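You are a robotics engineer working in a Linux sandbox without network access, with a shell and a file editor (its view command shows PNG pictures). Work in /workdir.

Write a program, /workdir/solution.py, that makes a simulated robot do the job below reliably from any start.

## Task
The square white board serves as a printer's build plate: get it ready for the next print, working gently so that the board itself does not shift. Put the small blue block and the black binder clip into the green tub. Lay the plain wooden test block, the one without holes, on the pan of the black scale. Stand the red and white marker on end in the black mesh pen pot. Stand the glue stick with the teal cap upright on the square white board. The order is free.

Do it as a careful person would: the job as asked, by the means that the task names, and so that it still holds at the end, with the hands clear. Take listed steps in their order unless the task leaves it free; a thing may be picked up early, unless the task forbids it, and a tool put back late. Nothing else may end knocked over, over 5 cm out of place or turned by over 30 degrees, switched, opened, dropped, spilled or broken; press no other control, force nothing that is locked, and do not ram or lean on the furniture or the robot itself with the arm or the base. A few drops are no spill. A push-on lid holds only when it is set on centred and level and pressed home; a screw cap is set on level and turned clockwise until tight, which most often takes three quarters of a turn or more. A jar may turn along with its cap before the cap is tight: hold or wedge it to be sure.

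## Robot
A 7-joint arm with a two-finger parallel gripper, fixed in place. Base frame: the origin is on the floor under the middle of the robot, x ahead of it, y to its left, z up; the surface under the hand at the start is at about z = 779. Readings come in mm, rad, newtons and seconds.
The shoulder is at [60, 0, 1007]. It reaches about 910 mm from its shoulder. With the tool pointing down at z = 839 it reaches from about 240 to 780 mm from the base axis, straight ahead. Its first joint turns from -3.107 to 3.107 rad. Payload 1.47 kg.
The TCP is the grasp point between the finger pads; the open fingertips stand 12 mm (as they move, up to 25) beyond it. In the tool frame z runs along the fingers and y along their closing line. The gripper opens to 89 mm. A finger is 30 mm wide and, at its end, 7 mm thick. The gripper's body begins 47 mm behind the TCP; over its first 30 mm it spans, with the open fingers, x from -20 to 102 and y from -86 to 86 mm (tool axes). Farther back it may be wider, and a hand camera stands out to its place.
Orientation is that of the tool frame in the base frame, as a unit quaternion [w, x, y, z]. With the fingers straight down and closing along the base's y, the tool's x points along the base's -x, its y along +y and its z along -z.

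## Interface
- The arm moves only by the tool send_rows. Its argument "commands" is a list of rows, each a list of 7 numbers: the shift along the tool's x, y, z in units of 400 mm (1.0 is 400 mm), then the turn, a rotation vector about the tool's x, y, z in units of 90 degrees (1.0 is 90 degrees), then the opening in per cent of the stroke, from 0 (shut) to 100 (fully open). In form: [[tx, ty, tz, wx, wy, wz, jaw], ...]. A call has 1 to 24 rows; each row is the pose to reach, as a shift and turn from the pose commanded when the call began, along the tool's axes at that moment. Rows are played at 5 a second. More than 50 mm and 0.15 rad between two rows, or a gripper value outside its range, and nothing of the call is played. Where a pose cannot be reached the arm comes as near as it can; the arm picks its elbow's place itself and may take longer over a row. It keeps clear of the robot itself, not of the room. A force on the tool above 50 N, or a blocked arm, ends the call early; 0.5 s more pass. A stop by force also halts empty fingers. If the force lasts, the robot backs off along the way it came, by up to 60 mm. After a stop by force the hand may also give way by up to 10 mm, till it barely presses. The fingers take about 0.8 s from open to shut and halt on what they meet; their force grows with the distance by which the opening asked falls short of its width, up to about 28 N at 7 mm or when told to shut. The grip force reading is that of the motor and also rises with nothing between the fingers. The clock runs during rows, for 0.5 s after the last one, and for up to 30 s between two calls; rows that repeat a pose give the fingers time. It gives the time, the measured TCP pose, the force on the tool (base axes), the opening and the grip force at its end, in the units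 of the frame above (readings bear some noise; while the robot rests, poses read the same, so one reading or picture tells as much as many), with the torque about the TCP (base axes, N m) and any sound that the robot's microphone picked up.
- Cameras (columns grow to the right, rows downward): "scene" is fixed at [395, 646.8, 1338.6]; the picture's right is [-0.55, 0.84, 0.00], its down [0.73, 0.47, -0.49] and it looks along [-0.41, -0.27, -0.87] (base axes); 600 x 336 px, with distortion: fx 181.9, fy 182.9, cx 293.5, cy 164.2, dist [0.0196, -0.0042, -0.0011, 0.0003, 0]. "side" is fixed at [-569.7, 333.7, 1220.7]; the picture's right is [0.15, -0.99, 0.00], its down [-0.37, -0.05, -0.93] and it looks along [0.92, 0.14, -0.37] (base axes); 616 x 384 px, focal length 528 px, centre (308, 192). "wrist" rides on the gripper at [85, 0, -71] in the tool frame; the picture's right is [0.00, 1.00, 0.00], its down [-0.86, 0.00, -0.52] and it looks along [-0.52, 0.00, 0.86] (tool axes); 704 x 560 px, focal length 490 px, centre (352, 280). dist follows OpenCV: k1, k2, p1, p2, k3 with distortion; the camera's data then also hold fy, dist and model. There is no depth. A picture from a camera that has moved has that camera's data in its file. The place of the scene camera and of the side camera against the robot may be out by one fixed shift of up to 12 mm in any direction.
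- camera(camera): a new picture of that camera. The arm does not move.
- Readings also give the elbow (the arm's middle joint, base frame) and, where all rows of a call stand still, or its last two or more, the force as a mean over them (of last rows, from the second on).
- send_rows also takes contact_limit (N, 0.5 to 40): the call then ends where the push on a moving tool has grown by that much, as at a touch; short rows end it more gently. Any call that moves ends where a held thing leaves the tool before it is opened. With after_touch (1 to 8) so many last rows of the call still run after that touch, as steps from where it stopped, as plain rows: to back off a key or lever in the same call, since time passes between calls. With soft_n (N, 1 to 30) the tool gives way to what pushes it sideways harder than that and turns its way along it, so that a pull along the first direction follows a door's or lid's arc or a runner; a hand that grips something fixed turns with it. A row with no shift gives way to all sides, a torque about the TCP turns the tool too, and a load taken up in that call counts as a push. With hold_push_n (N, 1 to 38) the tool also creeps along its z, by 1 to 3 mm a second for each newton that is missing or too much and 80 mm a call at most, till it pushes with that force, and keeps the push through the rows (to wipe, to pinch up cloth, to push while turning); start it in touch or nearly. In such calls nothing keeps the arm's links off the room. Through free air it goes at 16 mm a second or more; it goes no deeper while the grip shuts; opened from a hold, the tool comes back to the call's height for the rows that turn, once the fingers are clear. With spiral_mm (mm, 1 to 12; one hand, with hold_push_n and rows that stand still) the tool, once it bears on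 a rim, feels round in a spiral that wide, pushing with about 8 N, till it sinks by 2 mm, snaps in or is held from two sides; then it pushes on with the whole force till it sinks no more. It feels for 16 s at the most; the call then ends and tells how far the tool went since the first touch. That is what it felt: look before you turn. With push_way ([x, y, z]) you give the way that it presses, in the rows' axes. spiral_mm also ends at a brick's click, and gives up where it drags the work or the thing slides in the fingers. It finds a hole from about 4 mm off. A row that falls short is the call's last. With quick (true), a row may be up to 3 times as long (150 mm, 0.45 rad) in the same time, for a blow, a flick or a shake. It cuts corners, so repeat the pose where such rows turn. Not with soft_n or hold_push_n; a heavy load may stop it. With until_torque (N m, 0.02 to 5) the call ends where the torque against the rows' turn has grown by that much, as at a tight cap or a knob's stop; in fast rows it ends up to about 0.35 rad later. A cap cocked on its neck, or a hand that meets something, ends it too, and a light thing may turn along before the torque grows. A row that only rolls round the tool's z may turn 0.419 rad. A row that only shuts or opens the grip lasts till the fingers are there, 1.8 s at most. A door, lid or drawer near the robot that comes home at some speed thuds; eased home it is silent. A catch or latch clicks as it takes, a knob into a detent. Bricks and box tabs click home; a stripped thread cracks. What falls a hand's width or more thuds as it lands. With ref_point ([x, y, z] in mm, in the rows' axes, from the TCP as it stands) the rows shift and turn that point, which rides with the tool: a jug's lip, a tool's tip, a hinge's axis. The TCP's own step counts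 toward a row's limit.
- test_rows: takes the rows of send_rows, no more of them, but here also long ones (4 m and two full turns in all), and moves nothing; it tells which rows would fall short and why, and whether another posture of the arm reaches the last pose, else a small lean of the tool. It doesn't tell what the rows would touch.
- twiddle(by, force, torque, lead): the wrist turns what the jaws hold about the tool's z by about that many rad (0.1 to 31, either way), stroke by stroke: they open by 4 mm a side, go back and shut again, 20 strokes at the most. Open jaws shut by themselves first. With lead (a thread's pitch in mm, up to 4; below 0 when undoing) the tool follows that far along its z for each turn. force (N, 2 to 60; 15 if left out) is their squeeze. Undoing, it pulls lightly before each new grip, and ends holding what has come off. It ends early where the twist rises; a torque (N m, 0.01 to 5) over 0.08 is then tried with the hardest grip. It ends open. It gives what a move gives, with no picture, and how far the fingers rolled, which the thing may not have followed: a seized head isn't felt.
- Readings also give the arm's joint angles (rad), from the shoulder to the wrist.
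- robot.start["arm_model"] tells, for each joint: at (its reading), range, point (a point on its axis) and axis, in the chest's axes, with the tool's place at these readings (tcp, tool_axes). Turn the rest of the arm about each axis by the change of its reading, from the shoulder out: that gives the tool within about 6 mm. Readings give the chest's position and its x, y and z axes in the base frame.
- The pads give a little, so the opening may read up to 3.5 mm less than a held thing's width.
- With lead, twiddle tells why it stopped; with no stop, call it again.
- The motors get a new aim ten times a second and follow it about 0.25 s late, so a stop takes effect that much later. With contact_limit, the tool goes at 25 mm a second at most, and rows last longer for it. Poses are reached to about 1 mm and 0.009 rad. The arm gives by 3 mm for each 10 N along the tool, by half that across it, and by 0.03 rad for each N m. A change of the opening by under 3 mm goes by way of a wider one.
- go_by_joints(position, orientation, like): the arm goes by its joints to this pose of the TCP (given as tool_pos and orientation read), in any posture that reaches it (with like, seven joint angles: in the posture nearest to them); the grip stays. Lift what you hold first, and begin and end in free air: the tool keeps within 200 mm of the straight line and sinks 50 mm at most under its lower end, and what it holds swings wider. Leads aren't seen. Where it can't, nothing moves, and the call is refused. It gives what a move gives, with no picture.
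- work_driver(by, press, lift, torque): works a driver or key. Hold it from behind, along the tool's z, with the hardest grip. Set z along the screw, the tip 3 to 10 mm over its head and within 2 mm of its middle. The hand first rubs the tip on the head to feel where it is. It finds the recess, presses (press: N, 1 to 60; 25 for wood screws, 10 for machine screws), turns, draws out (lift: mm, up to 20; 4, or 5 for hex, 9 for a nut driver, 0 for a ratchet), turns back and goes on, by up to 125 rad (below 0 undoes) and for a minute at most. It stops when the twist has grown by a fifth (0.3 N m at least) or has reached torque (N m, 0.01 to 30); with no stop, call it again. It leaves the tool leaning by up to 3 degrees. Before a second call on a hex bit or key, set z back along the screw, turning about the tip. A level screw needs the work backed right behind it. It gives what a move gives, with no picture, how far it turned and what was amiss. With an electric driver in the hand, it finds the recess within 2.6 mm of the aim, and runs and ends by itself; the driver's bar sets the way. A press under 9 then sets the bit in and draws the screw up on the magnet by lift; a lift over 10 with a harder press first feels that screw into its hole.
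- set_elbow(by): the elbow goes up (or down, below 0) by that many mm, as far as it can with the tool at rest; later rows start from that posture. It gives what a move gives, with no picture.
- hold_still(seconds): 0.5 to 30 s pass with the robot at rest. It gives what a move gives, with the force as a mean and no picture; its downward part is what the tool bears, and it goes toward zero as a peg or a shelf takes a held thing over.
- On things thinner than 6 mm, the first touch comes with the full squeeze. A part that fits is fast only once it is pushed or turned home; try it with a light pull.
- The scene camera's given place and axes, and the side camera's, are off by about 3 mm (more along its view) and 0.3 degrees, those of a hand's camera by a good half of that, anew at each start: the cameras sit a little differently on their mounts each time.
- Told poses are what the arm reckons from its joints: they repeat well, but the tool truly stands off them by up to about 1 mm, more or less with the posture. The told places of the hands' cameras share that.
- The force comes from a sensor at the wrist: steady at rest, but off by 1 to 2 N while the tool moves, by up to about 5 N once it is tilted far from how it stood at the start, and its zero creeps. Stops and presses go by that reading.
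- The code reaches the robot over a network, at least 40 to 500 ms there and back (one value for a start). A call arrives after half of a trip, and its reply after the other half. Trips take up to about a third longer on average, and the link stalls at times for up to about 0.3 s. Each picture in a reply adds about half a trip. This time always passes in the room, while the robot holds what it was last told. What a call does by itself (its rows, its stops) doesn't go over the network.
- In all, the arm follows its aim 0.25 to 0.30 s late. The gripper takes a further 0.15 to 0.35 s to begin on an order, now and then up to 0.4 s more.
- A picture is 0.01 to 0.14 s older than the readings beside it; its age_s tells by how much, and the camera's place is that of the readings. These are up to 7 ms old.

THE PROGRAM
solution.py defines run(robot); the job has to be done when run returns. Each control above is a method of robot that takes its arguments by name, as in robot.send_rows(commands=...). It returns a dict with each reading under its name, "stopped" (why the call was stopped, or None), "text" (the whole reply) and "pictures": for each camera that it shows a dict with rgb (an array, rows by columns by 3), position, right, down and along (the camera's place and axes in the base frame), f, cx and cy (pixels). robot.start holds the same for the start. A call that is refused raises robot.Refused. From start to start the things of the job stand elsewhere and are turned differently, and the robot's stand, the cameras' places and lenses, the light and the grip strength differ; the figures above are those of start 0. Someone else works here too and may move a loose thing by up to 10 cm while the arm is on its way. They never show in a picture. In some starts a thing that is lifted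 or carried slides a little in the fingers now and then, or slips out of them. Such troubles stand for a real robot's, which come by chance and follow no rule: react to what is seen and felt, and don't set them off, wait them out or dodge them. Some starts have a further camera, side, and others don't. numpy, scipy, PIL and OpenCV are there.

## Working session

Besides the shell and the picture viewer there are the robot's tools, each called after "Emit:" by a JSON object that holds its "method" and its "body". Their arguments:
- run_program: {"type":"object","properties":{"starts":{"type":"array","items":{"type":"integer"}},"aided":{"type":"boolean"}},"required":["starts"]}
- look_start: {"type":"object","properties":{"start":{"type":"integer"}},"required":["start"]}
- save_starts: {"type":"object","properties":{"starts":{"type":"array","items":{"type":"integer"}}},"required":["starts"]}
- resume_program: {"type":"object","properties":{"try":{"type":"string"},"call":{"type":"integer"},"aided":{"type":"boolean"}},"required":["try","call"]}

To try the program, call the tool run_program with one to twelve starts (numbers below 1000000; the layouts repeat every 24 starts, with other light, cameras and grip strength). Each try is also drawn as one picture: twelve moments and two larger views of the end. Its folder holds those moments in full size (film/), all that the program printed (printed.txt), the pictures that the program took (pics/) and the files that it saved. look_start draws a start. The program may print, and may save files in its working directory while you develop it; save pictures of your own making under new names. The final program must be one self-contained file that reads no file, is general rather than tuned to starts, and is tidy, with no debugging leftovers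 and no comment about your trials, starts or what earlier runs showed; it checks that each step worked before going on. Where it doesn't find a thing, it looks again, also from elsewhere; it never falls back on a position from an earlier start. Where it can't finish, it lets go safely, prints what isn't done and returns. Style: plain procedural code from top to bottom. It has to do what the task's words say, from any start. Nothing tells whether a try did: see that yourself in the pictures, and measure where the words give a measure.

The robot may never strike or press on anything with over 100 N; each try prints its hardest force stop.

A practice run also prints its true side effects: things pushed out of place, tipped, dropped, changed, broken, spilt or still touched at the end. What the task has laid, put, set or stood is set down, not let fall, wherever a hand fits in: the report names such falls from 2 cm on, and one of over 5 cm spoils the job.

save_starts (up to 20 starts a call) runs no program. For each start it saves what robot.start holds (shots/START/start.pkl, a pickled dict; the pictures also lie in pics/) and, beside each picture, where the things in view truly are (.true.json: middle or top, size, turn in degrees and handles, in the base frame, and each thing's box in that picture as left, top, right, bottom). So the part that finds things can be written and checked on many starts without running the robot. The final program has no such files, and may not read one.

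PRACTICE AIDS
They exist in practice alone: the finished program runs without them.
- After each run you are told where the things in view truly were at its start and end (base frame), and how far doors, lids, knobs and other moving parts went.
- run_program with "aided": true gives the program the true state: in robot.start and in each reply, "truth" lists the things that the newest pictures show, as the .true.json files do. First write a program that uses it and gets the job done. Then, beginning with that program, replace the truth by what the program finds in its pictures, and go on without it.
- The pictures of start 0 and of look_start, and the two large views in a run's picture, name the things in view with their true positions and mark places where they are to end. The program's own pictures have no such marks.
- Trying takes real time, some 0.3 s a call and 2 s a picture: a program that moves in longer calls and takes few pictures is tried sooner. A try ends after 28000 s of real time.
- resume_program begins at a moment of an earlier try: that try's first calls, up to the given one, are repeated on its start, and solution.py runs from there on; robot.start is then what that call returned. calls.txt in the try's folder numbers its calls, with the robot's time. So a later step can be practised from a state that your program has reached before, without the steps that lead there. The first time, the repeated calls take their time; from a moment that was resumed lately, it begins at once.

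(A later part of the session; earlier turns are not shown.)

```bash
cd /workdir && cat src/d_task.py
```

```text
# ----------------------------------------------------------------- looking

def take_picture(job):
    picture = dict(job["robot"].camera(camera="wrist")["pictures"]["wrist"])
    for key in ("position", "right", "down", "along"):
        picture[key] = np.array(picture[key], float)
    picture["position"] += job["tool"][:3, :3] @ job["trim"]
    picture["tool"] = job["tool"]
    fingers = silhouette(picture, [apply(job["tool"], corners([part])) for part in finger_boxes(job["opening"])])
    picture["free"] = 1 - cv2.dilate(fingers, disc(19))
    develop(picture, job["white"])
    return picture


def view_pose(spot, height, lean=0, roll=0):
    """The camera this high over the spot and aimed at it, swung by `lean` and `roll` degrees."""
    outward = spot - SHOULDER
    lean += np.interp(np.hypot(*outward[:2]), [250, 500, 750, 900], [-35, 0, 0, 15])
    aimed = hand_pose(spot, bearing(outward), CAMERA_LEAN + lean * DEG, roll * DEG)
    along = np.array([-np.sin(CAMERA_LEAN), 0, np.cos(CAMERA_LEAN)])
    return aimed @ pose(height / (aimed[2, :3] @ along) * along - CAMERA)


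def views(job, targets):
    """Pictures from those of these poses that the empty hand reaches, taken as they are asked for."""
    job["jaw"] = STROKE
    for target in targets:
        if travel(job, target):
            yield take_picture(job)


def close_views(job, spot, height=300):
    swings = (0, 0), (0, 25), (0, -25), (22, 0), (-22, 0), (15, 15), (15, -15)
    return itertools.islice(views(job, [view_pose(spot, height, *swing) for swing in swings]), 4)


def sweep(job, places, centre=(0, 0)):
    spots = [distance * direction(angle * DEG) + [centre[0], centre[1], DESK_Z] for distance, angle in places]
    return list(views(job, [view_pose(spot, 510) for spot in spots]))


def trim_camera(job):
    """Measure how far the camera sits off its told place: half a turn about its axis shows that twice."""
    cell, margin = 0.5, 36
    spot = 580 * direction(bearing(job["board"][:3, 3])) + [0, 0, BOARD_Z]
    pictures = list(views(job, [turned(view_pose(spot, 300), spot, turn * DEG) for turn in (-90, 90)]))
    if len(pictures) == 2:
        grid = level_grid(spot, BOARD_Z, 170, cell)
        first, second = [np.dstack(edge_field(*sample(picture, picture["light"], grid))) for picture in pictures]
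        match = cv2.matchTemplate(second, first[margin:-margin, margin:-margin], cv2.TM_CCORR_NORMED)
        _, likeness, _, corner = cv2.minMaxLoc(match)
        if likeness > 0.15:
            job["trim"] = np.r_[np.subtract(corner, margin) * cell / 2, 0] @ pictures[0]["tool"][:3, :3]
        LOG('trim', job["trim"], likeness, np.median(match))


def on_board(job, point, margin=0):
    return np.abs(local(job["board"], point)[:2]).max() < BOARD_SIDE / 2 + margin


def candidates(job, name, picture, z):
    """Like detect, but what may well be part of the room counts only if it wasn't there at first."""
    found = []
    for doubt, at in detect(picture, name, z):
        astray = not on_board(job, middle(name, at), 3)
        if {"clip": astray or doubt > 0.75, "wood": astray}.get(name):
            before = max(max(contrast(old, name, at) or 0, 0) for old in job["survey"])
            if (contrast(picture, name, at) or 0) < 0.1 + 1.3 * before:
                continue
        found.append((doubt, at))
    return found


def sightings(job, name, pictures):
    """Rough poses of the thing in far pictures, the likeliest first."""
    if name == "scale":
        slab = detect_slab(pictures, *np.ptp(SHAPES[name], axis=0)[:2], BENCH_Z + PAN_TOP, -1)
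        return [] if slab is None else [raised(slab, -PAN_TOP)]
    found = [item for picture in pictures for item in candidates(job, name, picture, LEVELS[name])]
    distinct = []
    for _, at in cheapest_first(found):
        if all(np.linalg.norm(middle(name, at) - middle(name, other)) > 80 for other in distinct):
            distinct.append(at)
    return distinct


def ground_level(job, name, point, measured):
    """The level of the known surface that the thing rests on, else the measured one."""
    if name not in HOMES:
        return LEVELS[name]
    levels, leeway = ([BOARD_Z], 22) if on_board(job, point) else ([DESK_Z, BENCH_Z], 10)
    return next((level for level in levels if abs(measured - level) < leeway), measured)


def agreement(job, name, pictures, poses):
    """How far two views of the thing differ, and the pose that they give together (None if they clash)."""
    centres = [middle(name, at) for at in poses]
    centre, miss = crossing(pictures, centres)
    height = centres[0][2] - foot_level(name, poses[0])
    level = centre[2] - height
    turn = np.linalg.norm(turn_between(*poses))
    if name == "pot" or all(stands(name, at) for at in poses):
        turn = 0
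    elif name in ("block", "wood", "tub"):
        turn = min(turn, np.pi - turn)
    askew = turn > 20 * DEG and name != "block"     # the block may have tumbled into any pose
    if askew or miss > 6 or not BENCH_Z - 20 < level < CLUTTER_Z:
        return np.inf, None
    level = ground_level(job, name, centre, level)
    centre = on_level(pictures[0], project(pictures[0], centres[0]), level + height)
    return miss / 6 + turn, pose(centre - centres[0]) @ poses[0]


def confirm(job, name, guess):
    """Look at the guess from close by, from one side after another, till two views agree."""
    spot, level, earlier = middle(name, guess), foot_level(name, guess), []
    for picture in close_views(job, spot, 400 if name == "scale" else 300):
        found = [(doubt, at, picture) for doubt, at in candidates(job, name, picture, level)]
        agreed = []
        for old, new in itertools.product(earlier, found):
            doubts, poses, pictures = zip(old, new)
            discord, at = agreement(job, name, pictures, poses)
            if at is not None:
                agreed.append((sum(doubts) + discord + np.linalg.norm(middle(name, at) - spot) / 300, at))
        if agreed:
            job["things"][name] = cheapest_first(agreed)[0][1]
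            CHECK(name, job["things"][name], cheapest_first(agreed)[0][0], len(agreed))
            return True
        earlier += found
    LOG('NOT CONFIRMED', name, spot, len(earlier))
    return False


def find(job, name):
    """Map the thing afresh: where it was last seen, else round there, round the board or anywhere in reach."""
    searches = [(RING, job["board"][:3, 3])] + [(places, (0, 0)) for places in SWEEPS[::-1]]
    last = job["things"].get(name)
    if last is not None:
        if confirm(job, name, last):
            return True
        searches.insert(0, (RING, middle(name, last)))
    for places, centre in searches:
        if any(confirm(job, name, guess) for guess in sightings(job, name, sweep(job, places, centre))[:3]):
            return True
    return False


def map_pencils(job):
    """Mark the row of yellow pencils, which jut out over the board from their rack, as one wide obstacle."""
    cells = level_grid((0, 0), PENCIL_Z - BOARD_Z, 330, 3)
    votes = np.zeros(cells.shape[:2])
    for picture in job["survey"]:
        yellow = (picture["blue"] < -0.9) & (picture["red"] < 0.45) & (picture["light"] > 3.8)
        share, seen = sample(picture, np.float32(yellow), apply(job["board"], cells))
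        votes += seen * (share - 0.5)
    joined = cv2.morphologyEx(np.uint8(votes > 0), cv2.MORPH_CLOSE, np.ones((23, 23)))
    count, patches = cv2.connectedComponents(joined)
    if count > 1:
        row, margin = cells[patches == np.bincount(patches[patches > 0]).argmax()], [5, 5, 4]
        spans = zip(row.min(0) - margin, row.max(0) + margin)
        axes = [np.linspace(low, high, 2 + int((high - low) / 8.5)) for low, high in spans]
        job["clutter"] = apply(job["board"], list(itertools.product(*axes)))
    LOG('pencils', len(job["clutter"]), np.abs(local(job["board"], job["clutter"]))[:, :2].max(1).min(initial=999))


def survey(job):
    """Find the board, take the camera's white from it and map all things roughly."""
    pictures = job["survey"] = []
    for places in SWEEPS:
        pictures += sweep(job, places)
        job["board"] = detect_slab(pictures, BOARD_SIDE, BOARD_SIDE, BOARD_Z, 1)
        if job["board"] is not None:
            break
    else:
        return False
    grid = apply(job["board"], level_grid((0, 0), 0, 130, 10))
    patches = [sample(picture, picture["rgb"], grid) for picture in pictures]
    job["white"] = np.median(np.vstack([colours[seen] for colours, seen in patches]), axis=0)
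    LOG('white', job["white"])
    trim_camera(job)
    for picture in pictures:
        develop(picture, job["white"])
        picture["position"] += picture["tool"][:3, :3] @ job["trim"]
    map_pencils(job)
    for name in SHAPES:
        for at in sightings(job, name, pictures)[:1]:
            job["things"][name] = at
            CHECK(name, at, 'hint')
    for name in ("glue", "pot"):            # the tall ones, which the hand must steer round
        find(job, name)
    return True


def from_pencils(job, point):
    """The level direction at this point that leads away from the pencils, or else towards the robot."""
    return direction(bearing(min(point - job["clutter"], key=np.linalg.norm, default=-point)))


def find_bare_spots(job):
    """Note all-white spots near the board's middle, on the glue stick's side and away from the pencils."""
    cell, centre, stick = 5.0, job["board"][:3, 3], job["things"].get("glue", job["board"])[:3, 3]
    grid = apply(job["board"], level_grid((0, 0), 0, 125, cell))
    best = centre + 30 * (direction(bearing(stick - centre)) + from_pencils(job, centre))
    for picture in close_views(job, centre, 400):
        bare = True
        for channel, limit in (("light", 0.5), ("red", 0.15), ("blue", 0.15)):
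            values, seen = sample(picture, picture[channel], grid)
            bare &= seen & (np.abs(values - np.median(values)) < limit)
        room = cv2.distanceTransform(np.pad(np.uint8(bare), 1), cv2.DIST_L2, 3)[1:-1, 1:-1] * cell
        spots = grid[::3, ::3][room[::3, ::3] > 32]
        job["spots"] = spots[np.argsort(np.linalg.norm(spots - best, axis=1))][:8]
        if len(spots):
            return True
    return False


def shows_inside(job, name):
    """Whether two views show the thing's colour in the tub, or over the pot and not beside its foot."""
    home = job["things"][HOMES[name]]
    height, longest = (POT_HEIGHT, 95) if name == "marker" else (TUB_FLOOR, 65)
    level, earlier = home[2, 3] + height, []
    for picture in close_views(job, middle(HOMES[name], home)):
        found = [(picture, on_level(picture, centre_of(outline), level))
                 for outline in blobs(picture, name, level, 12, longest, 0.5)]
        crossings = [crossing(*zip(old, new)) for old, new in itertools.product(earlier, found)]
        x, y, z = local(home, np.reshape([point for point, miss in crossings if miss < 8], (-1, 3))).T
        if name == "marker":
            # A marker that leans on the pot from outside reaches the rim too, but neither of its ends is within it.
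            outward = np.hypot(x, y) - POT_RADIUS
            over = (outward < 12) & (np.abs(z - POT_HEIGHT - 18) < 42)
            within = (outward < -6) & (over | (np.abs(z - 15) < 25))
            beside = (np.abs(outward - 60) < 45) & (np.abs(z - 15) < 20)
            inside = over.any() and within.any() and not beside.any()
        else:
            inside = ((np.abs(x) < 50) & (np.abs(y) < 35) & (np.abs(z - 15) < 40)).any()
        if inside:
            LOG('INSIDE', name)
            return True
        earlier += found
    return False


def mapped_at_home(job, name):
    at = job["things"][name]
    if name == "glue":
        return stands(name, at) and on_board(job, at[:3, 3], -30)
    place, half = {"scale": (PAN, (85, 85)), "tub": (pose(), (57, 42)), "pot": (pose(), POT_RADIUS)}[HOMES[name]]
    return (np.abs(local(job["things"][HOMES[name]] @ place, apply(at, SHAPES[name]))[:, :2]) < half).all()


def is_home(job, name):
    """Look whether the thing is where it has to end."""
    if name != "glue" and not find(job, HOMES[name]):
        return False
    if HOMES[name] in VESSELS:
        return shows_inside(job, name)
    return find(job, name) and mapped_at_home(job, name)


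# ---------------------------------------------------------------- planning

def low_grasp(spot, heading, lean, roll, width):
    """The pads' lowest part over the spot, their lowest corner just off the ground there."""
    tool = hand_pose((0, 0, 0), heading, lean, roll)
    pad = apply(tool, (-9 * np.sin(2 * lean), 0, fingertip(width) - 7))
    lowest = apply(tool, corners(finger_boxes(width)[:2]))[:, 2].min()
    tool[:3, 3] = spot - [pad[0], pad[1], lowest - TIP_GAP]
    return tool


def grasps_from_above(name, at):
    """Ways to take a standing stick by its top: (cost, the tool's pose, the stick's pose in the hand)."""
    spot = apply(at, centre_of(SHAPES[name])) + [0, 0, np.ptp(SHAPES[name][:, 2]) / 2 - 26]
    ways = []
    for turn, lean in itertools.product(range(-150, 151, 15), (0, 10, 20, 30, 38, 46)):
        tool = hand_pose(spot, bearing(spot - SHOULDER) + turn * DEG, lean * DEG) @ pose((0, 0, -10))
        ways.append((lean + abs(turn) / 10, tool, np.linalg.inv(tool) @ at))
    return ways


def grasps(name, at, aside):
    """Ways to take the thing: (cost, the tool's pose, the thing's pose in the hand)."""
    if stands(name, at):
        return grasps_from_above(name, at)
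    centre, yaw = apply(at, centre_of(SHAPES[name])), lengthwise(name, at)
    ways, choices = [], []
    if name in STICKS and not aside:
        # Held at the end that is on the camera's side, it comes upright as the hand tips up.
        # The marker's tail gives the better hold, since its cap has a pocket clip.
        ahead = np.ptp(SHAPES[name][:, 2]) / 2 - 19
        for turn, lean in itertools.product((0, 180) if name == "marker" else (0,), (-5, -15, -25, 3)):
            choices.append((abs(lean + 7) + 25 * (turn == 0), yaw + turn * DEG, ahead, lean))
    else:
        turns = range(0, 360, 90 if name == "block" else 180)
        for turn, lean, side in itertools.product(turns, (-10, 0, 10, 18, 25, 31, 37, 43), (0, -1, 1, -1.7, 1.7)):
            heading = yaw + turn * DEG
            ahead = 20 * side - 0.45 * lean if name == "wood" else 10 * side
            if name == "clip":
                ahead += (middle(name, at) - centre) @ direction(heading)
            choices.append((abs(lean) + 40 * abs(side) + 60 * (turn % 180 > 0), heading, ahead, lean))
    # The hand may come a little askew: the shutting fingers square the thing up.
    slants = (0, 0), (5, 0), (-5, 0), (10, 0), (-10, 0), (0, 10), (0, -10)
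    for (cost, heading, ahead, lean), (roll, skew) in itertools.product(choices, slants):
        spot = np.r_[centre[:2], foot_level(name, at)] + ahead * direction(heading)
        width = np.ptp(apply(at, SHAPES[name]) @ direction(heading + np.pi / 2))
< truncated lines 308-377 >
... scale.
    across = np.abs(local(job["board"], job["things"].get("scale", at)[:3, 3])).argmax()
    plate = level_grid(middle(name, at), BOARD_Z, 70, 3).reshape(-1, 3)
    return np.vstack([points, plate[np.abs(local(job["board"], plate)[:, across]) < BOARD_SIDE / 2 + 4]])


def pickups(job, name, aside, room):
    """Reachable grasps that leave this much room round the hand, as (cost, plan), the best first."""
    at, points, ways = job["things"][name], hindrances(job, name), []
    # The hand comes straight down, so it can't get under anything.
    near = points[np.linalg.norm(points - middle(name, at), axis=1) < 150]
    points = np.vstack([points] + [near - [0, 0, drop] for drop in np.arange(15, HOVER, 15)])
    for (cost, tool, hold), slack in itertools.product(grasps(name, at, aside), (20, 9)):
        width = np.ptp(apply(hold, SHAPES[name])[:, 1])
        gap = clearance(points, tool, width + slack)
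        if gap > room:
            plan = {"grasp": tool, "hold": hold, "width": width, "opening": width + slack, "aside": aside}
            ways.append((cost + 2 * (20 - slack) + 10 * max(0, 8 - gap) + blocked(job, tool, width + slack), plan))
    return (way for way in cheapest_first(ways) if workable(job, way[1]["grasp"], HOVER, points))


def plan_move(job, name, room):
    """The best pair of a grasp and a way to let go at the home, or failing that aside, or None."""
    if sum(np.linalg.norm(tip - middle(name, job["things"][name])) < 50 for tip in job["blocked"]) >= 8:
        LOG('NO PLAN wedged', name)
        return None
    for aside in (False, True):
        plans, dead_ends = [], []
        for cost, plan in pickups(job, name, aside, room):
            if any(np.allclose(plan["hold"], hold) for hold in dead_ends):
                continue
            more, plan["release"] = next(releases(job, name, plan), (None, None))
            if more is None:
                dead_ends.append(plan["hold"])
                continue
            plans.append((cost + more + 8 * abs(twist(plan["release"]) - twist(plan["grasp"])), plan))
            if len(plans) == 10:
                break
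        LOG(name, 'cost', cheapest_first(plans)[0][0], 'lean/roll', np.degrees(np.arcsin(cheapest_first(plans)[0][1]["grasp"][2, :2])), cheapest_first(plans)[0][1]["opening"]) if plans else LOG('NO PLAN', name, aside, room)
        if plans:
            return cheapest_first(plans)[0][1]
    return None


def open_shifts(job, name):
    """Short slides that take the thing away from other things and from the board's edge, as (cost, shift)."""
    at = job["things"][name]
    edge = apply(job["board"], loop(BOARD_SIDE, BOARD_SIDE, 0))
    fence = np.vstack([hindrances(job, name), obstacles(job, name), edge])
    fence[:, 2] = foot_level(name, at) + 4
    shifts = []
    # The clip's top slopes away towards its wires, the sticks would roll and the rubbery block would topple.
    for turn in {"wood": range(0, 360, 30), "clip": range(90, 271, 30)}.get(name, []):
        shift = 35 * direction(lengthwise(name, at) + turn * DEG)
        gaps = [box_gap(local(step, fence), bounds(name), 45) for step in [at, *line(at, pose(shift) @ at, 8)]]
        if min(gaps) >= min(gaps[0], 4) and gaps[-1] > 5:
            shifts.append((-2 * gaps[-1], shift))
    return shifts


def way_in(first, last):
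    """The way to a drag's first pose: down at its last one, where there is room, then low over the thing."""
    stops = raised(last, HOVER), raised(last, 5), raised(first, 5)
    return line(stops[0], stops[1], 15) + line(stops[1], stops[2], 10) + line(stops[2], first, 2)


def plan_drag(job, name):
    """The tool's first and last pose for sliding the thing with the shut fingertips on its top, or None."""
    at, points, ways = job["things"][name], hindrances(job, name), []
    top, thick = np.r_[middle(name, at)[:2], apply(at, SHAPES[name])[:, 2].max()], FINGER[0][1]
    choices = itertools.product(open_shifts(job, name), (0, 7), (0, -6, 6), (-1, 1), range(-30, 41, 10))
    for (cost, shift), ahead, across, side, tilt in choices:
        heading = bearing(shift)
        edge = hand_pose(top + ahead * direction(heading), heading + side * np.pi / 2, roll=side * tilt * DEG)
        first = edge @ pose((across, side * (-thick if tilt > 0 else thick), -fingertip(0)))
        last = pose(shift) @ first
        gap = min(clearance(points, tool, 0) for tool in way_in(first, last))
        if gap > 1:
            cost += ahead + abs(across) + abs(tilt) / 2 + 5 * abs(twist(first)) + 60 / gap
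            ways.append((cost, (first, last)))
    reachable = (ends for _, ends in cheapest_first(ways) if all(workable(job, end, HOVER, points) for end in ends))
    return next(reachable, None)


# ----------------------------------------------------------------- the job

def still_there(job, name):
    value = contrast(take_picture(job), name, job["things"][name])
    LOG('still' if value is None or value > 0.08 else 'GONE', name, value)
    return value is None or value > 0.08


def swung_hold(job):
    """The marker's pose in the hand if its edges show that it has swung between the pads, else None."""
    picture, hold = take_picture(job), job["held"][1]
    whole = np.ones(picture["light"].shape)
    maps = np.maximum(*[line_maps(edge_field(picture[key], whole, faint=0.01)) for key in ("light", "red")])
    height = local(hold, (0, 0, fingertip(job["opening"]) - 7))[2]
    pads, centre = apply(hold, [(0, 0, height), centre_of(SHAPES["marker"])])
    edges = apply(hold @ pose(yaw=bearing(local(hold, CAMERA))), MARKER_EDGES)
    clear = np.abs(MARKER_EDGES[:, 1:, 2] - height) > 22
    slides = np.array(list(itertools.product(range(-10, 4), np.arange(-3, 3.1, 0.5), (0, 1.5, 3))))[:, None]
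    fits = []
    for slant in np.arange(-7, 46, 2) * DEG:
        swing = slant - np.arctan2(centre[2] - pads[2], pads[0] - centre[0])
        turn = pose(pads, pitch=swing) @ pose(-pads)
        strokes = [apply(job["tool"], apply(turn, part[clear]) + slides) for part in (edges[:, :-1], edges[:, 1:])]
        fits.append((-curve_match(picture, maps, *strokes).max(), swing, turn))
    _, swing, turn = cheapest_first(fits)[0]
    LOG('SWUNG' if abs(swing) > 9 * DEG else 'swing', swing / DEG, -cheapest_first(fits)[0][0])
    return turn @ hold if abs(swing) > 9 * DEG else None


def reach_down(job, name, plan):
    """Bring the open fingers round the thing, feeling for the ground under a low one; whether they got there."""
    if stands(name, job["things"][name]):
        return not touch_down(job, plan["grasp"], 0)
    touch_down(job, plan["grasp"], 28)
    short = job["tool"][2, 3] - plan["grasp"][2, 3]
    LOG('touch', short)
    go_straight(job, raised(job["tool"], TIP_GAP + max(0, fingertip(plan["width"]) - fingertip(plan["opening"]))))
    return short < 6


def draw_out(job, name, plan):
    """If a part of the held thing is under the pencils, draw it out along the ground."""
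    at = job["things"][name]
    shadow = job["clutter"] * [1, 1, 0] + [0, 0, foot_level(name, at) + 4]
    if box_gap(local(at, shadow), bounds(name)) < 3:
        LOG('DRAW OUT', name)
        shift = pose(30 * from_pencils(job, apply(at, centre_of(SHAPES[name]))))
        plan["grasp"] = shift @ plan["grasp"]
        go_straight(job, raised(job["tool"], 3))
        go_straight(job, shift @ job["tool"], 5, contact_limit=2 * TOUCH)


def pick_up(job, name, plan):
    """Take the thing and lift it; whether it is in the hand."""
    job["jaw"] = plan["opening"]
    if not travel(job, raised(plan["grasp"], HOVER)) or plan["wary"] and not still_there(job, name):
        return False
    if not reach_down(job, name, plan):
        job["blocked"] += fingertips(plan["grasp"], plan["opening"])
        LOG('BLOCKED', name)
    elif not plan["wary"] or still_there(job, name):
        set_jaw(job, 0)
        if 5 < job["opening"] < min(plan["width"] + 10, plan["opening"] - 2):
            job["held"] = name, plan["hold"]
            draw_out(job, name, plan)
        else:
            LOG('BAD WIDTH', name, job["opening"])
            job["blocked"] += fingertips(plan["grasp"], plan["opening"])
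            set_jaw(job, plan["opening"])
    back_off(job, raised(plan["grasp"], HOVER))
    return bool(job["held"])


def drag_clear(job, name):
    """Slide the thing into the open with a light press on its top; whether the fingertips got onto it."""
    ends = plan_drag(job, name)
    if ends is None:
        LOG('NO PLAN drag', name)
        return False
    first, last = ends
    LOG('DRAG', name, (last - first)[:3, 3], np.degrees(np.arcsin(first[2, :2])))
    set_jaw(job, 0)
    if not travel(job, raised(last, HOVER)):
        return False
    touched = not follow(job, way_in(first, last) + line(first, raised(first, -6), 2), contact_limit=TOUCH)
    on_top = touched and np.linalg.norm((job["tool"] - first)[:3, 3]) < 7
    if on_top:
        pressed = raised(job["tool"], -1.3)
        follow(job, [pressed, pressed, *line(pressed, pose((last - first)[:3, 3]) @ pressed, 4)], contact_limit=9)
    for stop in raised(job["tool"], 4), raised(last, 5), raised(last, HOVER):
        back_off(job, stop)
    return on_top


def let_go(job):
    name, hold = job["held"]
    job["things"][name], job["held"] = job["tool"] @ hold, None
    set_jaw(job, job["opening"] + 10)


def turning_place(job, name, plan):
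    """A pose over the board, turned as for letting go, or None.  What slips out there is easily taken up again."""
    tool, limit = plan["release"], 90 - np.ptp(SHAPES[name], axis=0).max() / 2
    spot = apply(job["board"], np.clip(local(job["board"], tool[:3, 3]), -limit, limit))
    stop = pose(yaw=bearing(spot) - bearing(tool[:3, 3])) @ tool
    stop[:2, 3] = spot[:2]
    stop = raised(stop, CARRY_Z - underside(job, stop))
    room = clearance(obstacles(job, name), stop, plan["width"], job["held"])
    return stop if room > 20 and solve_joints(job, stop) is not None else None


def carry(job, name, plan):
    """Take the held thing to above its place, aiming anew if the marker swings; whether it got there."""
    stop = turning_place(job, name, plan) if HOMES[name] in VESSELS and not plan["aside"] else None
    for _ in range(4):
        above = raised(plan["release"], approach_height(name))
        if not (travel(job, above if stop is None else stop) and job["held"]):
            return False
        from_the_side = abs(job["tool"][2, 2]) < 0.65
        hold = swung_hold(job) if name == "marker" and from_the_side else None
        if hold is not None:
            job["held"], plan["hold"] = (name, hold), hold
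            _, plan["release"] = next(releases(job, name, plan), (None, None))
            if plan["release"] is None:
                return False
        elif stop is None:
            return True
        stop = None
    return False


def set_down(job, name, plan):
    """Carry the held thing to its place, and let go if it comes to rest there; whether it did."""
    if not carry(job, name, plan):
        LOG('NOT CARRIED', name)
        return False
    tool = plan["release"]
    rests = touch_down(job, tool, 15) and job["tool"][2, 3] - tool[2, 3] < 28 and bool(job["held"])
    LOG('set down', name, job["tool"][2, 3] - tool[2, 3])
    if rests:
        let_go(job)
    elif job["held"]:
        job["blocked"] += fingertips(tool, plan["width"])
        LOG('BLOCKED', name)
    back_off(job, raised(tool, approach_height(name)))
    return rests


def put_back(job, tool):
    """Free the hand: set the held thing down at this pose, or else below where it is."""
    travel(job, raised(tool, HOVER))
    if job["held"]:
        above, (name, hold) = job["tool"], job["held"]
        touch_down(job, raised(above, BOARD_Z - foot_level(name, above @ hold)), 30)
        if job["held"]:
            let_go(job)
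        back_off(job, above)


def bring_home(job, name, insist):
    """Move the thing to its home, starting over when it is moved, missed or slips; whether it is there.

    One that is hemmed in is left for later.  With `insist` it is slid clear, or else taken with little room.
    """
    last, drags, walled_in = None, 0, HOMES[name] in VESSELS
    for _ in range(10):
        LOG('=====', name)
        home_found = find_bare_spots(job) if name == "glue" else find(job, HOMES[name])
        if not (home_found and find(job, name)):
            return False
        if walled_in and mapped_at_home(job, name):
            return True
        plan = plan_move(job, name, room=4)
        if plan is None and insist:
            if drags < 5 and drag_clear(job, name):
                drags += 1
                continue
            plan = plan_move(job, name, room=1)
        if plan is None:
            return False
        # If the last attempt was broken off and yet nothing has moved, the light may have fooled a close look.
        spot = middle(name, job["things"][name])
        plan["wary"], last = last is None or np.linalg.norm(spot - last) > 5, spot
        if pick_up(job, name, plan):
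            rests = set_down(job, name, plan)
            if job["held"]:
                put_back(job, plan["grasp"])
            elif (rests or walled_in) and is_home(job, name):
                return True
    return False


def work_through(job):
    """Clear the board, coming back to what others were in the way of, then fetch the glue stick."""
    for insist, name in itertools.product((False, True), HOMES):
        if name in job["undone"] and (insist or name != "glue") and bring_home(job, name, insist):
            job["undone"].remove(name)


def run(robot):
    job = {
        "robot": robot,
        "arm": {key: np.array(value) for key, value in robot.start["arm_model"].items()},
        "chest": np.array(robot.start["chest position"]),
        "white": np.full(3, 200.0),         # the board's colour in the pictures
        "trim": np.zeros(3),                # how far the camera sits off its told place
        "things": {},                       # their poses by name
        "clutter": np.empty((0, 3)),        # points on other things that the hand must miss
        "blocked": [],                      # where the fingertips have met something in their way
        "held": None,                       # (name, pose in the hand)
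        "jaw": STROKE,                      # the opening that is asked for
        "undone": list(HOMES),
    }
    note(job, robot.start)
    try:
        if survey(job):
            for _ in range(2):
                work_through(job)
                LOG('===== final check')
                job["undone"] = [name for name in HOMES if not is_home(job, name)]
                if not job["undone"]:
                    break
    except robot.Refused as refusal:
        print("The robot refused a move:", refusal)
        if job["held"]:
            with contextlib.suppress(robot.Refused):
                put_back(job, job["tool"])
    for name in job["undone"]:
        print("Not done:", LABELS[name])
```

```bash
cd /workdir && sed -n 305,380p src/d_task.py; sed -n 204,232p runs/038_start255/calls.txt | tr '\n' ';'; python pic.py 3 420 038_start255:56,57,58,59,60,72
```

```text
    for (cost, heading, ahead, lean), (roll, skew) in itertools.product(choices, slants):
        spot = np.r_[centre[:2], foot_level(name, at)] + ahead * direction(heading)
        width = np.ptp(apply(at, SHAPES[name]) @ direction(heading + np.pi / 2))
        tool = low_grasp(spot, heading + skew * DEG, lean * DEG, roll * DEG, width)
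        square = low_grasp(spot, heading, lean * DEG, 0, width)
        ways.append((cost + 10 * abs(twist(square)) + 5 * abs(roll + skew), tool, np.linalg.inv(square) @ at))
    return ways


def goals(job, name, plan):
    """Poses in which the thing may be left: at its home, or aside on the board where it is easier to take."""
    turns = np.arange(24) * 15 * DEG
    at = job["things"][name]
    rest = resting(name, pose(yaw=-lengthwise(name, at)) @ at)
    if plan["aside"]:
        outward = bearing(job["board"][:3, 3])
        spots = [job["board"][:3, 3] + apply(pose(yaw=outward), (x, y, 0)) for x in (-60, 0) for y in (0, -70, 70)]
        return [pose(spot, outward + turn * DEG) @ rest for spot in spots for turn in range(-120, 121, 20)]
    if name == "glue":
        return [pose(spot, yaw) for spot in job["spots"] for yaw in turns]
    home = job["things"][HOMES[name]]
    if name == "block":
        spots = itertools.product((-29, -18, 18, 29), (-10, 0, 10), [TUB_FLOOR])
        return [home @ pose(spot, yaw) @ rest for spot in spots for yaw in turns[::2]]
    if name == "clip":
        return [home @ pose((x, 0, TUB_FLOOR), yaw) @ rest for x in (-7, 7) for yaw in turns[::6]]
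    if name == "wood":
        return [home @ PAN @ pose(yaw=yaw) @ rest for yaw in turns]
    hand = local(plan["hold"], (0, 0, -100)) - centre_of(SHAPES[name])
    end = resting(name, UPRIGHT if hand[2] > 0 else UPSIDE_DOWN)
    # A marker held from the side can only swing away from the hand, so it is aimed short of the pot's middle.
    return [home @ pose((0, 0, POT_FLOOR), yaw) @ end @ pose(hand * [0.07, 0.07, 0]) for yaw in turns]


def approach_height(name):
    return POT_HEIGHT + 27 if name == "marker" else HOVER


def fingertips(tool, opening):
    return list(apply(tool, [(0, side * opening / 2, fingertip(opening)) for side in (-1, 1)]))


def blocked(job, tool, opening):
    """A cost for bringing the fingertips near places where they have met something in their way."""
    pairs = itertools.product(fingertips(tool, opening), job["blocked"])
    return sum(60 * np.exp(-np.linalg.norm(tip - other) / 8) for tip, other in pairs)


def releases(job, name, plan):
    """Reachable poses of the tool for letting go, as (cost, pose), the best first."""
    walls = obstacles(job, name, "scale", "block", "clip")
    contents = obstacles(job, name, "scale", "tub")     # the block or the clip may lie on the other if need be
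    ways = []
    for goal in goals(job, name, plan):
        tool = goal @ np.linalg.inv(plan["hold"])
        gap, room = [min(10, clearance(points, raised(tool, 6), plan["width"] + 10, (name, plan["hold"])))
                     for points in (walls, contents)]
        cost = 2 * abs(twist(tool) - twist(plan["grasp"]) / 2) + 60 / (gap + 1) + 60 / (room + 1)
        cost += blocked(job, tool, plan["width"])
        if HOMES[name] == "tub":
            # The hand overhangs the tub: keep it towards the board, where the air is known to be free.
            cost += np.abs(local(job["board"], apply(tool, corners(BODY_BOXES)))[:, :2]).max() / 2
        if gap > 0:
            ways.append((cost, tool))
    return (way for way in cheapest_first(ways) if workable(job, way[1], approach_height(name), walls))


def hindrances(job, name):
    """Points on what may keep the fingers from the thing."""
    at, points = job["things"][name], obstacles(job, name, "scale")
    if foot_level(name, at) > DESK_Z - 8:
        return points
    # It lies down on the bench, where the plate's edge runs flush with the board's, facing the scale.
    across = np.abs(local(job["board"], job["things"].get("scale", at)[:3, 3])).argmax()
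    plate = level_grid(middle(name, at), BOARD_Z, 70, 3).reshape(-1, 3)
    return np.vstack([points, plate[np.abs(local(job["board"], plate)[:, across]) < BOARD_SIDE / 2 + 4]])
204 286.2 s camera;205 286.4 s test_rows;206 289.6 s send_rows;207 289.6 s camera;208 289.8 s test_rows;209 293.2 s send_rows;210 293.3 s camera;211 294.3 s test_rows;212 297.3 s send_rows;213 297.4 s camera;214 301.7 s send_rows;215 302.6 s send_rows;216 302.8 s camera;217 304.5 s send_rows;218 305.9 s send_rows;219 306.1 s test_rows;220 311.6 s send_rows;221 311.6 s test_rows;222 312.8 s send_rows;223 312.9 s camera;224 313.5 s test_rows;225 318.4 s send_rows;226 318.5 s test_rows;227 323.9 s send_rows;228 324.0 s test_rows;229 325.6 s send_rows;230 325.7 s camera;231 325.9 s test_rows;232 327.9 s send_rows;
```

View /workdir/v/a.jpg

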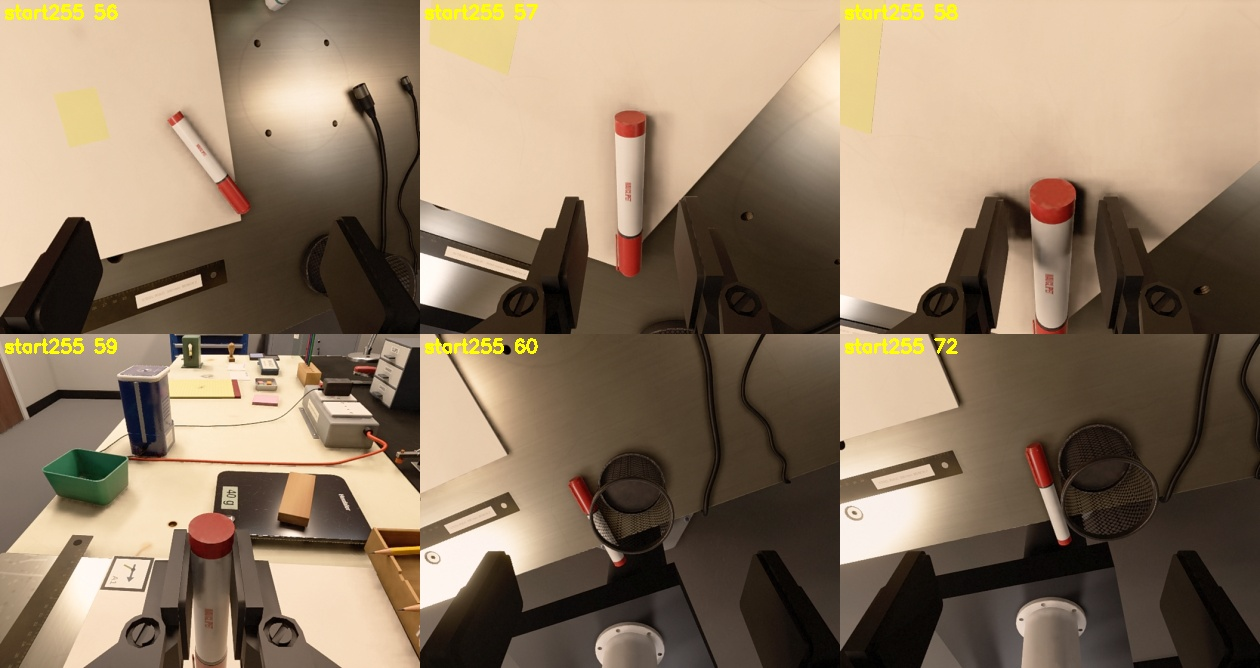

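```bash
cd /workdir && cat src/a_geom.py src/c_arm.py
```

```text
"""Clear the white build plate and stand the glue stick on it.

Everything is found with the wrist camera.  Lengths are in mm, angles in rad,
and a pose is a 4 x 4 matrix in the base frame.  `job` is a dict that holds the
robot, its latest readings and the poses of the things seen so far.
"""
import contextlib
import itertools

import cv2
import numpy as np
from scipy.optimize import least_squares
from scipy.spatial.transform import Rotation

DEG = np.pi / 180

# The robot.
SHOULDER = np.array([60.0, 0.0, 1007.0])
JOINT_LOW = np.array([-2.6, -1.5, -1.3, 0.35, -2.7, -1.25, -2.97])
JOINT_HIGH = np.array([2.6, 1.9, 1.3, 2.48, 2.7, 2.3, 2.97])
STROKE = 89.0
ROWS = 24                                   # in one call
TOUCH = 3.5                                 # newtons
CAMERA = np.array([85.0, 0.0, -71.0])       # in the tool frame
CAMERA_LEAN = 31 * DEG
# A finger's sections: half their width, their thickness, and how far behind the tip they begin and end.
FINGER = [(15, 7, 0, 22), (16, 13, 22, 40), (16, 22, 40, 50), (18, 32, 50, 60), (18, 42, 60, 90)]
# The rest of the hand, as boxes (low corner, high corner) in the tool frame.
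BODY_BOXES = [((-20, -86, -77), (20, 86, -47)), ((20, -45, -130), (105, 45, -47)),
              ((-42, -58, -290), (42, 58, -77)), ((-64, -22, -130), (-42, 22, -77))]

# The room.
DESK_Z = 779.0                              # the steel plate under the board
BENCH_Z = DESK_Z - 19                       # the bench under the steel plate
BOARD_Z = DESK_Z + 6
PENCIL_Z = BOARD_Z + 35
CLUTTER_Z = DESK_Z + 50                     # low things that the program doesn't map end here
BOARD_SIDE = 305.0
TUB_FLOOR, POT_FLOOR, PAN_TOP = 4.0, 4.0, 18.0
POT_RADIUS, POT_HEIGHT = 40.0, 98.0

# How high the hand goes.
TIP_GAP = 1.2                               # between the shut fingertips and the ground
HOVER = 62.0                                # over a grasp
CARRY_Z = CLUTTER_Z + 10
OPEN_AIR_Z = DESK_Z + 200

# Where it looks, as (distance, bearing in degrees): two sweeps round the base, and a ring round any spot.
SWEEPS = [
    [(700, angle) for angle in (90, 60, 30, 0, -30)] + [(430, angle) for angle in (-20, 15, 50, 85)],
    [(540, angle) for angle in range(125, -80, -25)] + [(800, angle) for angle in range(-45, 110, 30)],
]
RING = [(150, angle) for angle in range(0, 360, 90)]

# The job: on which level each thing is looked for first, and where it has to go.
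LEVELS = {"block": BOARD_Z, "clip": BOARD_Z, "wood": BOARD_Z, "marker": BOARD_Z,
          "glue": DESK_Z, "pot": DESK_Z, "tub": BENCH_Z, "scale": BENCH_Z}
HOMES = {"clip": "tub", "block": "tub", "wood": "scale", "marker": "pot", "glue": "board"}
STICKS = "marker", "glue"
VESSELS = "tub", "pot"
LABELS = {
    "block": "the blue block is not in the green tub",
    "clip": "the binder clip is not in the green tub",
    "wood": "the wooden block is not on the scale",
    "marker": "the marker is not in the pen pot",
    "glue": "the glue stick is not standing on the board",
}


# ---------------------------------------------------------------- geometry

def pose(position=(0, 0, 0), yaw=0.0, pitch=0.0, roll=0.0):
    matrix = np.eye(4)
    matrix[:3, :3] = Rotation.from_euler("ZYX", [yaw, pitch, roll]).as_matrix()
    matrix[:3, 3] = position
    return matrix


def hand_pose(position, heading, lean=0.0, roll=0.0):
    """Fingers down, the camera's side towards `heading`, the tips leaning that way."""
    return pose(position, heading, -lean, np.pi + roll)


def apply(matrix, points):
    return np.asarray(points, float) @ matrix[:3, :3].T + matrix[:3, 3]


def local(matrix, points):
    return (np.asarray(points, float) - matrix[:3, 3]) @ matrix[:3, :3]


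def raised(matrix, height):
    return pose((0, 0, height)) @ matrix


def turned(matrix, pivot, angle):
    return pose(pivot, angle) @ pose(-pivot) @ matrix


def wrap(angle):
    return (angle + np.pi) % (2 * np.pi) - np.pi


def direction(angle):
    return np.array([np.cos(angle), np.sin(angle), 0.0])


def bearing(vector):
    return np.arctan2(vector[1], vector[0])


def turn_between(a, b):
    """Rotation vector from pose a to pose b, in a's axes."""
    return Rotation.from_matrix(a[:3, :3].T @ b[:3, :3]).as_rotvec()


def cheapest_first(items):
    return sorted(items, key=lambda item: item[0])


def loop(length, width, z, corner=0.0):
    """Points round a level rectangle with rounded corners."""
    angles = (np.arange(24) + 0.5) * 15 * DEG
    units = np.c_[np.cos(angles), np.sin(angles)]
    points = np.sign(units) * [length / 2 - corner, width / 2 - corner] + corner * units
    sides = [np.linspace(a, b, 1 + int(np.linalg.norm(b - a) / 8), endpoint=False)
             for a, b in zip(points, np.roll(points, -1, 0))]
    points = np.unique(np.vstack(sides), axis=0)
    return np.c_[points, np.full(len(points), float(z))]


def box(length, width, height, corner=0.0):
    return np.vstack([loop(length, width, z, corner) for z in (0, height)])


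def lathe(*rings):
    """Points of a round body, from (radius, z) pairs."""
    return np.vstack([loop(2 * radius, 2 * radius, z, radius) for radius, z in rings])


# Each thing as it stands, with the origin in the middle of its foot.  The
# fingers close along its y.  The clip's origin is under its body.
CLIP_BODY = np.array([(x, y, z) for y in (-16, 16) for x, z in ((-10, 1), (-7.5, 15), (7.5, 15), (11, 6))])
CLIP_TOP = np.array([(-7.5, -16, 15), (7.5, -16, 15), (7.5, 16, 15), (-7.5, 16, 15)])
CLIP_WIRE = np.array([(11.5, -10, 6), (17, -5.3, 6), (38, -6.7, 6), (41.5, -3, 6),
                      (41.5, 3, 6), (38, 6.7, 6), (17, 5.3, 6), (11.5, 10, 6)])
MARKER_CAP = lathe((9.3, 88), (9.3, 130), (7, 135))
MARKER_TAIL = lathe((8, 0), (8, 8.5))
# The marker's edges as seen from its +x: the sides of its barrel and cap, and the arcs where its colours end.
MARKER_EDGES = np.array(
    [np.linspace((0, side * radius, foot), (0, side * radius, top), 40)
     for side in (-1, 1) for radius, foot, top in ((8.4, 0, 88), (9, 88, 130))]
    + [[radius * direction(angle) + [0, 0, z] for angle in np.linspace(-1.3, 1.3, 40)]
       for radius, z in ((8, 0), (8, 8.5), (9, 88), (8.5, 132))])
GLUE_CAP = lathe((12.3, 57), (12.3, 93), (8, 97))
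SHAPES = {
    "block": box(30, 17, 9, 2),
    "clip": np.vstack([box(20, 32, 16), box(32, 14, 8) + [26, 0, 0]]),
    "wood": box(118, 42, 16),
    "marker": lathe(*[(9, z) for z in np.linspace(0, 135, 12)]),
    "glue": lathe(*[(12.3, z) for z in np.linspace(0, 97, 9)]),
    "tub": np.vstack([loop(100 + 15 * k, 70 + 15 * k, 55 * k, 12) for k in np.linspace(0, 1, 6)]),
    "pot": lathe(*[(POT_RADIUS, z) for z in np.linspace(0, POT_HEIGHT, 5)]),
    "scale": np.vstack([loop(140, 190, 0, 20), loop(170, 220, 10, 20), loop(170, 220, PAN_TOP, 20)]),
}
PAN = pose((0, 18, PAN_TOP))                # in the scale's frame
UPRIGHT, ON_SIDE, TIPPED, UPSIDE_DOWN = pose(), pose(roll=np.pi / 2), pose(pitch=np.pi / 2), pose(roll=np.pi)
COMPASS = np.array([direction(angle)[:2] for angle in np.arange(32) * np.pi / 16])


def telling_parts(name):
    """The parts of the thing by whose colour it is known."""
    return {"clip": [CLIP_BODY], "marker": [MARKER_CAP, MARKER_TAIL], "glue": [GLUE_CAP]}.get(name, [SHAPES[name]])


def centre_of(points):
    return (points.min(0) + points.max(0)) / 2


def middle(name, at):
    return apply(at, centre_of(np.vstack(telling_parts(name))))


def foot_level(name, at):
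    return apply(at, SHAPES[name])[:, 2].min()


def stands(name, at):
    return name in STICKS and abs(at[2, 2]) > 0.7


def resting(name, at):
    """The thing turned as it is at this pose, with the middle of its foot at the origin."""
    x, y, _ = apply(at, centre_of(SHAPES[name]))
    return pose((-x, -y, -foot_level(name, at))) @ at


def lengthwise(name, at):
    """The bearing of the longest of the thing's axes that lie level."""
    return bearing(at[:, np.argmax(np.ptp(SHAPES[name], axis=0) * (np.abs(at[2, :3]) < 0.7))])


# ------------------------------------------------------------ arm and hand

def forward(job, joints):
    """The tool's pose and each joint's point and axis at these joint angles."""
    arm = job["arm"]
    turns = Rotation.from_rotvec(arm["axis"] * (joints - arm["at"])[:, None]).as_matrix()
    axes, origin = np.eye(3), job["chest"]
    points, spins = [], []
    for point, axis, turn in zip(arm["point"], arm["axis"], turns):
        points.append(origin + axes @ point)
        spins.append(axes @ axis)
        axes = axes @ turn
        origin = points[-1] - axes @ point
    tool = np.eye(4)
    tool[:3, :3], tool[:3, 3] = axes @ arm["tool_axes"].T, origin + axes @ arm["tcp"]
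    return tool, np.array(points), np.array(spins)


def twist(tool):
    """How far the camera's side is turned from facing away from the shoulder."""
    return wrap(bearing(tool[:, 1]) + np.pi / 2 - bearing(tool[:3, 3] - SHOULDER))


def solve_joints(job, target, joints=None):
    """An elbow-up posture, well within the joints' ranges, that reaches the target, or None."""
    if np.linalg.norm(apply(target, (0, 0, -247)) - SHOULDER) > 725:
        return None
    if joints is None:
        joints = np.array([bearing(target[:3, 3] - SHOULDER), 0.1, 0, 1.3, 0, 1.2, -twist(target)])
    for _ in range(40):
        joints = np.clip(joints, JOINT_LOW, JOINT_HIGH)
        tool, points, spins = forward(job, joints)
        error = np.r_[(target[:3, 3] - tool[:3, 3]) / 300, tool[:3, :3] @ turn_between(tool, target)]
        if np.linalg.norm(error) < 0.002:
            return joints
        ease = np.where((joints > JOINT_LOW) & (joints < JOINT_HIGH), [1, 1, 0.3, 1, 1, 1, 1], 0.05)
        jacobian = np.vstack([np.cross(spins, tool[:3, 3] - points).T / 300, spins.T]) * ease
        step = ease * (jacobian.T @ np.linalg.solve(jacobian @ jacobian.T + 1e-3 * np.eye(6), error))
        joints = joints + step * min(1, 0.4 / np.abs(step).max())
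    return None


def fingertip(opening):
    """How far the tips stand beyond the TCP: the fingers swing on 55 mm links."""
    return np.sqrt(55 ** 2 - (opening / 2 - 9) ** 2) - 30


def finger_boxes(opening):
    """The fingers as boxes in the tool frame; the first two are the tips."""
    tip, inner = fingertip(opening), opening / 2
    boxes = []
    for half, thick, front, back in FINGER:
        boxes += [((-half, inner, tip - back), (half, inner + thick, tip - front)),
                  ((-half, -inner - thick, tip - back), (half, -inner, tip - front))]
    return boxes


def corners(boxes):
    return np.array([corner for low, high in boxes for corner in itertools.product(*zip(low, high))])


def obstacles(job, *but):
    """Points on the robot's foot, on the clutter and on all mapped things but these."""
    clouds = [apply(at, SHAPES[name]) for name, at in job["things"].items() if name not in but]
    return np.vstack([np.zeros(3), job["clutter"], *clouds])


def box_gap(points, boxes, most=30.0):
    low, high = np.array(boxes, float).transpose(1, 0, 2)[:, :, None]
    near = points[((points > low.min(0) - most) & (points < high.max(0) + most)).all(1)]
    return np.linalg.norm(np.maximum(np.maximum(low - near, near - high), 0), axis=2).min(initial=most)


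def bounds(name):
    parts = np.split(SHAPES[name], [np.argmax(SHAPES[name][:, 0] > 11)]) if name == "clip" else [SHAPES[name]]
    return [(part.min(0), part.max(0)) for part in parts]


def clearance(points, tool, opening, held=None):
    """The gap between these points and the hand with what it holds, (name, pose in the hand)."""
    gap = box_gap(local(tool, points), finger_boxes(opening) + BODY_BOXES)
    if held:
        name, hold = held
        gap = min(gap, box_gap(local(tool @ hold, points), bounds(name)))
    return gap


def underside(job, tool):
    """The level of the lowest point of the hand and of what it holds."""
    level = apply(tool, corners(finger_boxes(job["opening"]) + BODY_BOXES))[:, 2].min()
    if job["held"]:
        name, hold = job["held"]
        level = min(level, foot_level(name, tool @ hold))
    return level


def workable(job, tool, height, points):
    """Whether the arm can go straight down to this pose from that height, its wrist clear."""
    for higher in (height + 20, height, height / 2, height / 4, 0):
        joints = solve_joints(job, raised(tool, higher))
        if joints is None:
            return False
    wrist = forward(job, joints)[1][5]
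    return (wrist[2] > CLUTTER_Z + 70 and np.linalg.norm(points - wrist, axis=1).min() > 110
            and np.linalg.norm((wrist - SHOULDER)[:2]) > 200)


def note(job, reply):
    """Take over the readings.  A thing that has slipped out is mapped below the hand."""
    w, x, y, z = reply["orientation"]
    job["tool"] = pose(reply["tool_pos"])
    job["tool"][:3, :3] = Rotation.from_quat([x, y, z, w]).as_matrix()
    job["joints"] = np.array(reply["joint angles"])
    job["opening"] = reply["opening"]
    job["stopped"] = reply["stopped"]
    if job["held"] and (job["opening"] < 4 or "left the tool" in (job["stopped"] or "")):
        name, hold = job["held"]
        at = job["tool"] @ hold
        job["things"][name] = raised(at, DESK_Z - foot_level(name, at))
        job["held"] = None
        LOG('SLIP', name)


def rows_for(job, path):
    tool, jaw = job["tool"], 100 * min(job["jaw"] / STROKE, 1)
    return [np.r_[local(tool, at[:3, 3]) / 400, turn_between(tool, at) / (np.pi / 2), jaw].tolist() for at in path]


def follow(job, path, **limits):
    """Play the poses as rows; False if something stopped the arm."""
    for first in range(0, len(path), ROWS):
        note(job, job["robot"].send_rows(commands=rows_for(job, path[first:first + ROWS]), **limits))
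        if job["stopped"]:
            return False
    return True


def line(start, end, step):
    shift, turn = end[:3, 3] - start[:3, 3], turn_between(start, end)
    count = 1 + int(max(np.linalg.norm(shift) / step, np.linalg.norm(turn) / 0.13))
    path = []
    for share in np.arange(1, count + 1) / count:
        at = pose(start[:3, 3] + share * shift)
        at[:3, :3] = start[:3, :3] @ Rotation.from_rotvec(share * turn).as_matrix()
        path.append(at)
    return path


def go_straight(job, target, step=20.0, **limits):
    return follow(job, line(job["tool"], target, step), **limits)


def arrived(job, target):
    return (np.linalg.norm(job["tool"][:3, 3] - target[:3, 3]) < 10
            and np.linalg.norm(turn_between(job["tool"], target)) < 0.05)


def arc(job, goal, step):
    """The tool's poses as the joints ease from here to the posture `goal`, and their shares of the way."""
    count = 6
    while True:
        times = np.linspace(0, 1, count + 1)
        shares = times ** 2 * (3 - 2 * times)
        path = [forward(job, job["joints"] + (goal - job["joints"]) * share)[0] for share in shares]
        stride = max(max(np.linalg.norm(b[:3, 3] - a[:3, 3]) / step, np.linalg.norm(turn_between(a, b)) / 0.125)
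                     for a, b in zip(path, path[1:]))
        if stride < 1:
            return path, shares
        count = int(count * stride) + 1


def route(job, target, goal, bow=None):
    """Poses to the target that pass over whatever stands in between.

    With a `bow`, the held thing goes no higher than need be, on a line bowed that far to one side.
    """
    held = job["held"]
    points = obstacles(job, held and held[0])
    points = points[points[:, 2] >= min(CLUTTER_Z - 10, points[:, 2].max())]
    load = apply(held[1], centre_of(SHAPES[held[0]])) if held else np.zeros(3)
    start, end = apply(job["tool"], load), apply(target, load)
    left = direction(bearing(end - start) + np.pi / 2)
    path, shares = arc(job, goal, 24 if held else 42)
    path[0], path[-1] = job["tool"].copy(), target.copy()
    ramps = np.zeros(len(path))
    for index in range(1, len(path) - 1):
        at, share = path[index], shares[index]
        foot = underside(job, at)
        level = max(CARRY_Z, foot)
        if bow is not None:
            level = CARRY_Z
            at[:2, 3] += (start + share * (end - start) + bow * np.sin(np.pi * share) * left - apply(at, load))[:2]
        at[2, 3] += level - foot
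        for lift in np.arange(0, points[:, 2].max() + 20 - level, 10):
            if clearance(points, raised(at, lift), max(job["opening"], job["jaw"]), held) < 20:
                ramps = np.maximum(ramps, at[2, 3] + lift + 10 - 15 * np.abs(np.arange(len(path)) - index))
    for at, height in zip(path, ramps):
        at[2, 3] = max(at[2, 3], height)
    path = [job["tool"], *path, target]
    return [at for a, b in zip(path, path[1:]) if not np.allclose(a, b) for at in line(a, b, 45)]


def reaches_along(job, path):
    joints = job["joints"]
    for at in path[::3]:
        joints = solve_joints(job, at, joints)
        if joints is None:
            return False
    return True


def low_route(job, target, goal):
    """The route that keeps the held thing lowest, so that it can't fall far."""
    paths = {bow: route(job, target, goal, bow) for bow in (0, 50, -50, 100, -100)}
    ways = [(max(at[2, 3] for at in path + [target]) + abs(bow) / 3, path) for bow, path in paths.items()]
    for _, path in cheapest_first(ways):
        if reaches_along(job, path):
            return path
    return route(job, target, goal)


def swing_over(job, target):
    """Go by joints to above the target.  The hand's way is then only roughly known, so it goes high."""
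    start, end = [raised(at, max(0, OPEN_AIR_Z - underside(job, at))) for at in (job["tool"], target)]
    robot, goal = job["robot"], solve_joints(job, end)
    if goal is not None and go_straight(job, start):
        x, y, z, w = Rotation.from_matrix(end[:3, :3]).as_quat().tolist()
        with contextlib.suppress(robot.Refused):
            note(job, robot.go_by_joints(position=end[:3, 3].tolist(), orientation=[w, x, y, z], like=goal.tolist()))


def travel(job, target):
    """Go through free air to the target; whether the arm got there."""
    goal = solve_joints(job, target)
    if goal is None:
        return False
    for second_try in (False, True):
        elbow_astray = abs(job["joints"][2]) > 1.0 and not job["held"]
        if second_try or elbow_astray:
            swing_over(job, target)
        path = low_route(job, target, goal) if job["held"] else route(job, target, goal)
        for first in range(0, len(path), ROWS):
            leg = path[first:first + ROWS]
            if "would fall short" in job["robot"].test_rows(commands=rows_for(job, leg))["text"]:
                LOG('NOT BY ROWS')
                break
            if not follow(job, leg):
                return False
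        if arrived(job, target):
            return True
    return False


def set_jaw(job, opening):
    job["jaw"] = opening
    follow(job, [job["tool"]] * 2)


def touch_down(job, target, beyond):
    """Sink to the target and up to `beyond` past it; whether something was touched."""
    near = raised(target, 8)
    path = line(job["tool"], near, 25) + line(near, raised(target, -beyond), 2)
    return not follow(job, path, contact_limit=TOUCH)


def back_off(job, target):
    """Go straight back, also past a stop for a thing that slips out on the way."""
    if not go_straight(job, target):
        go_straight(job, target)
```

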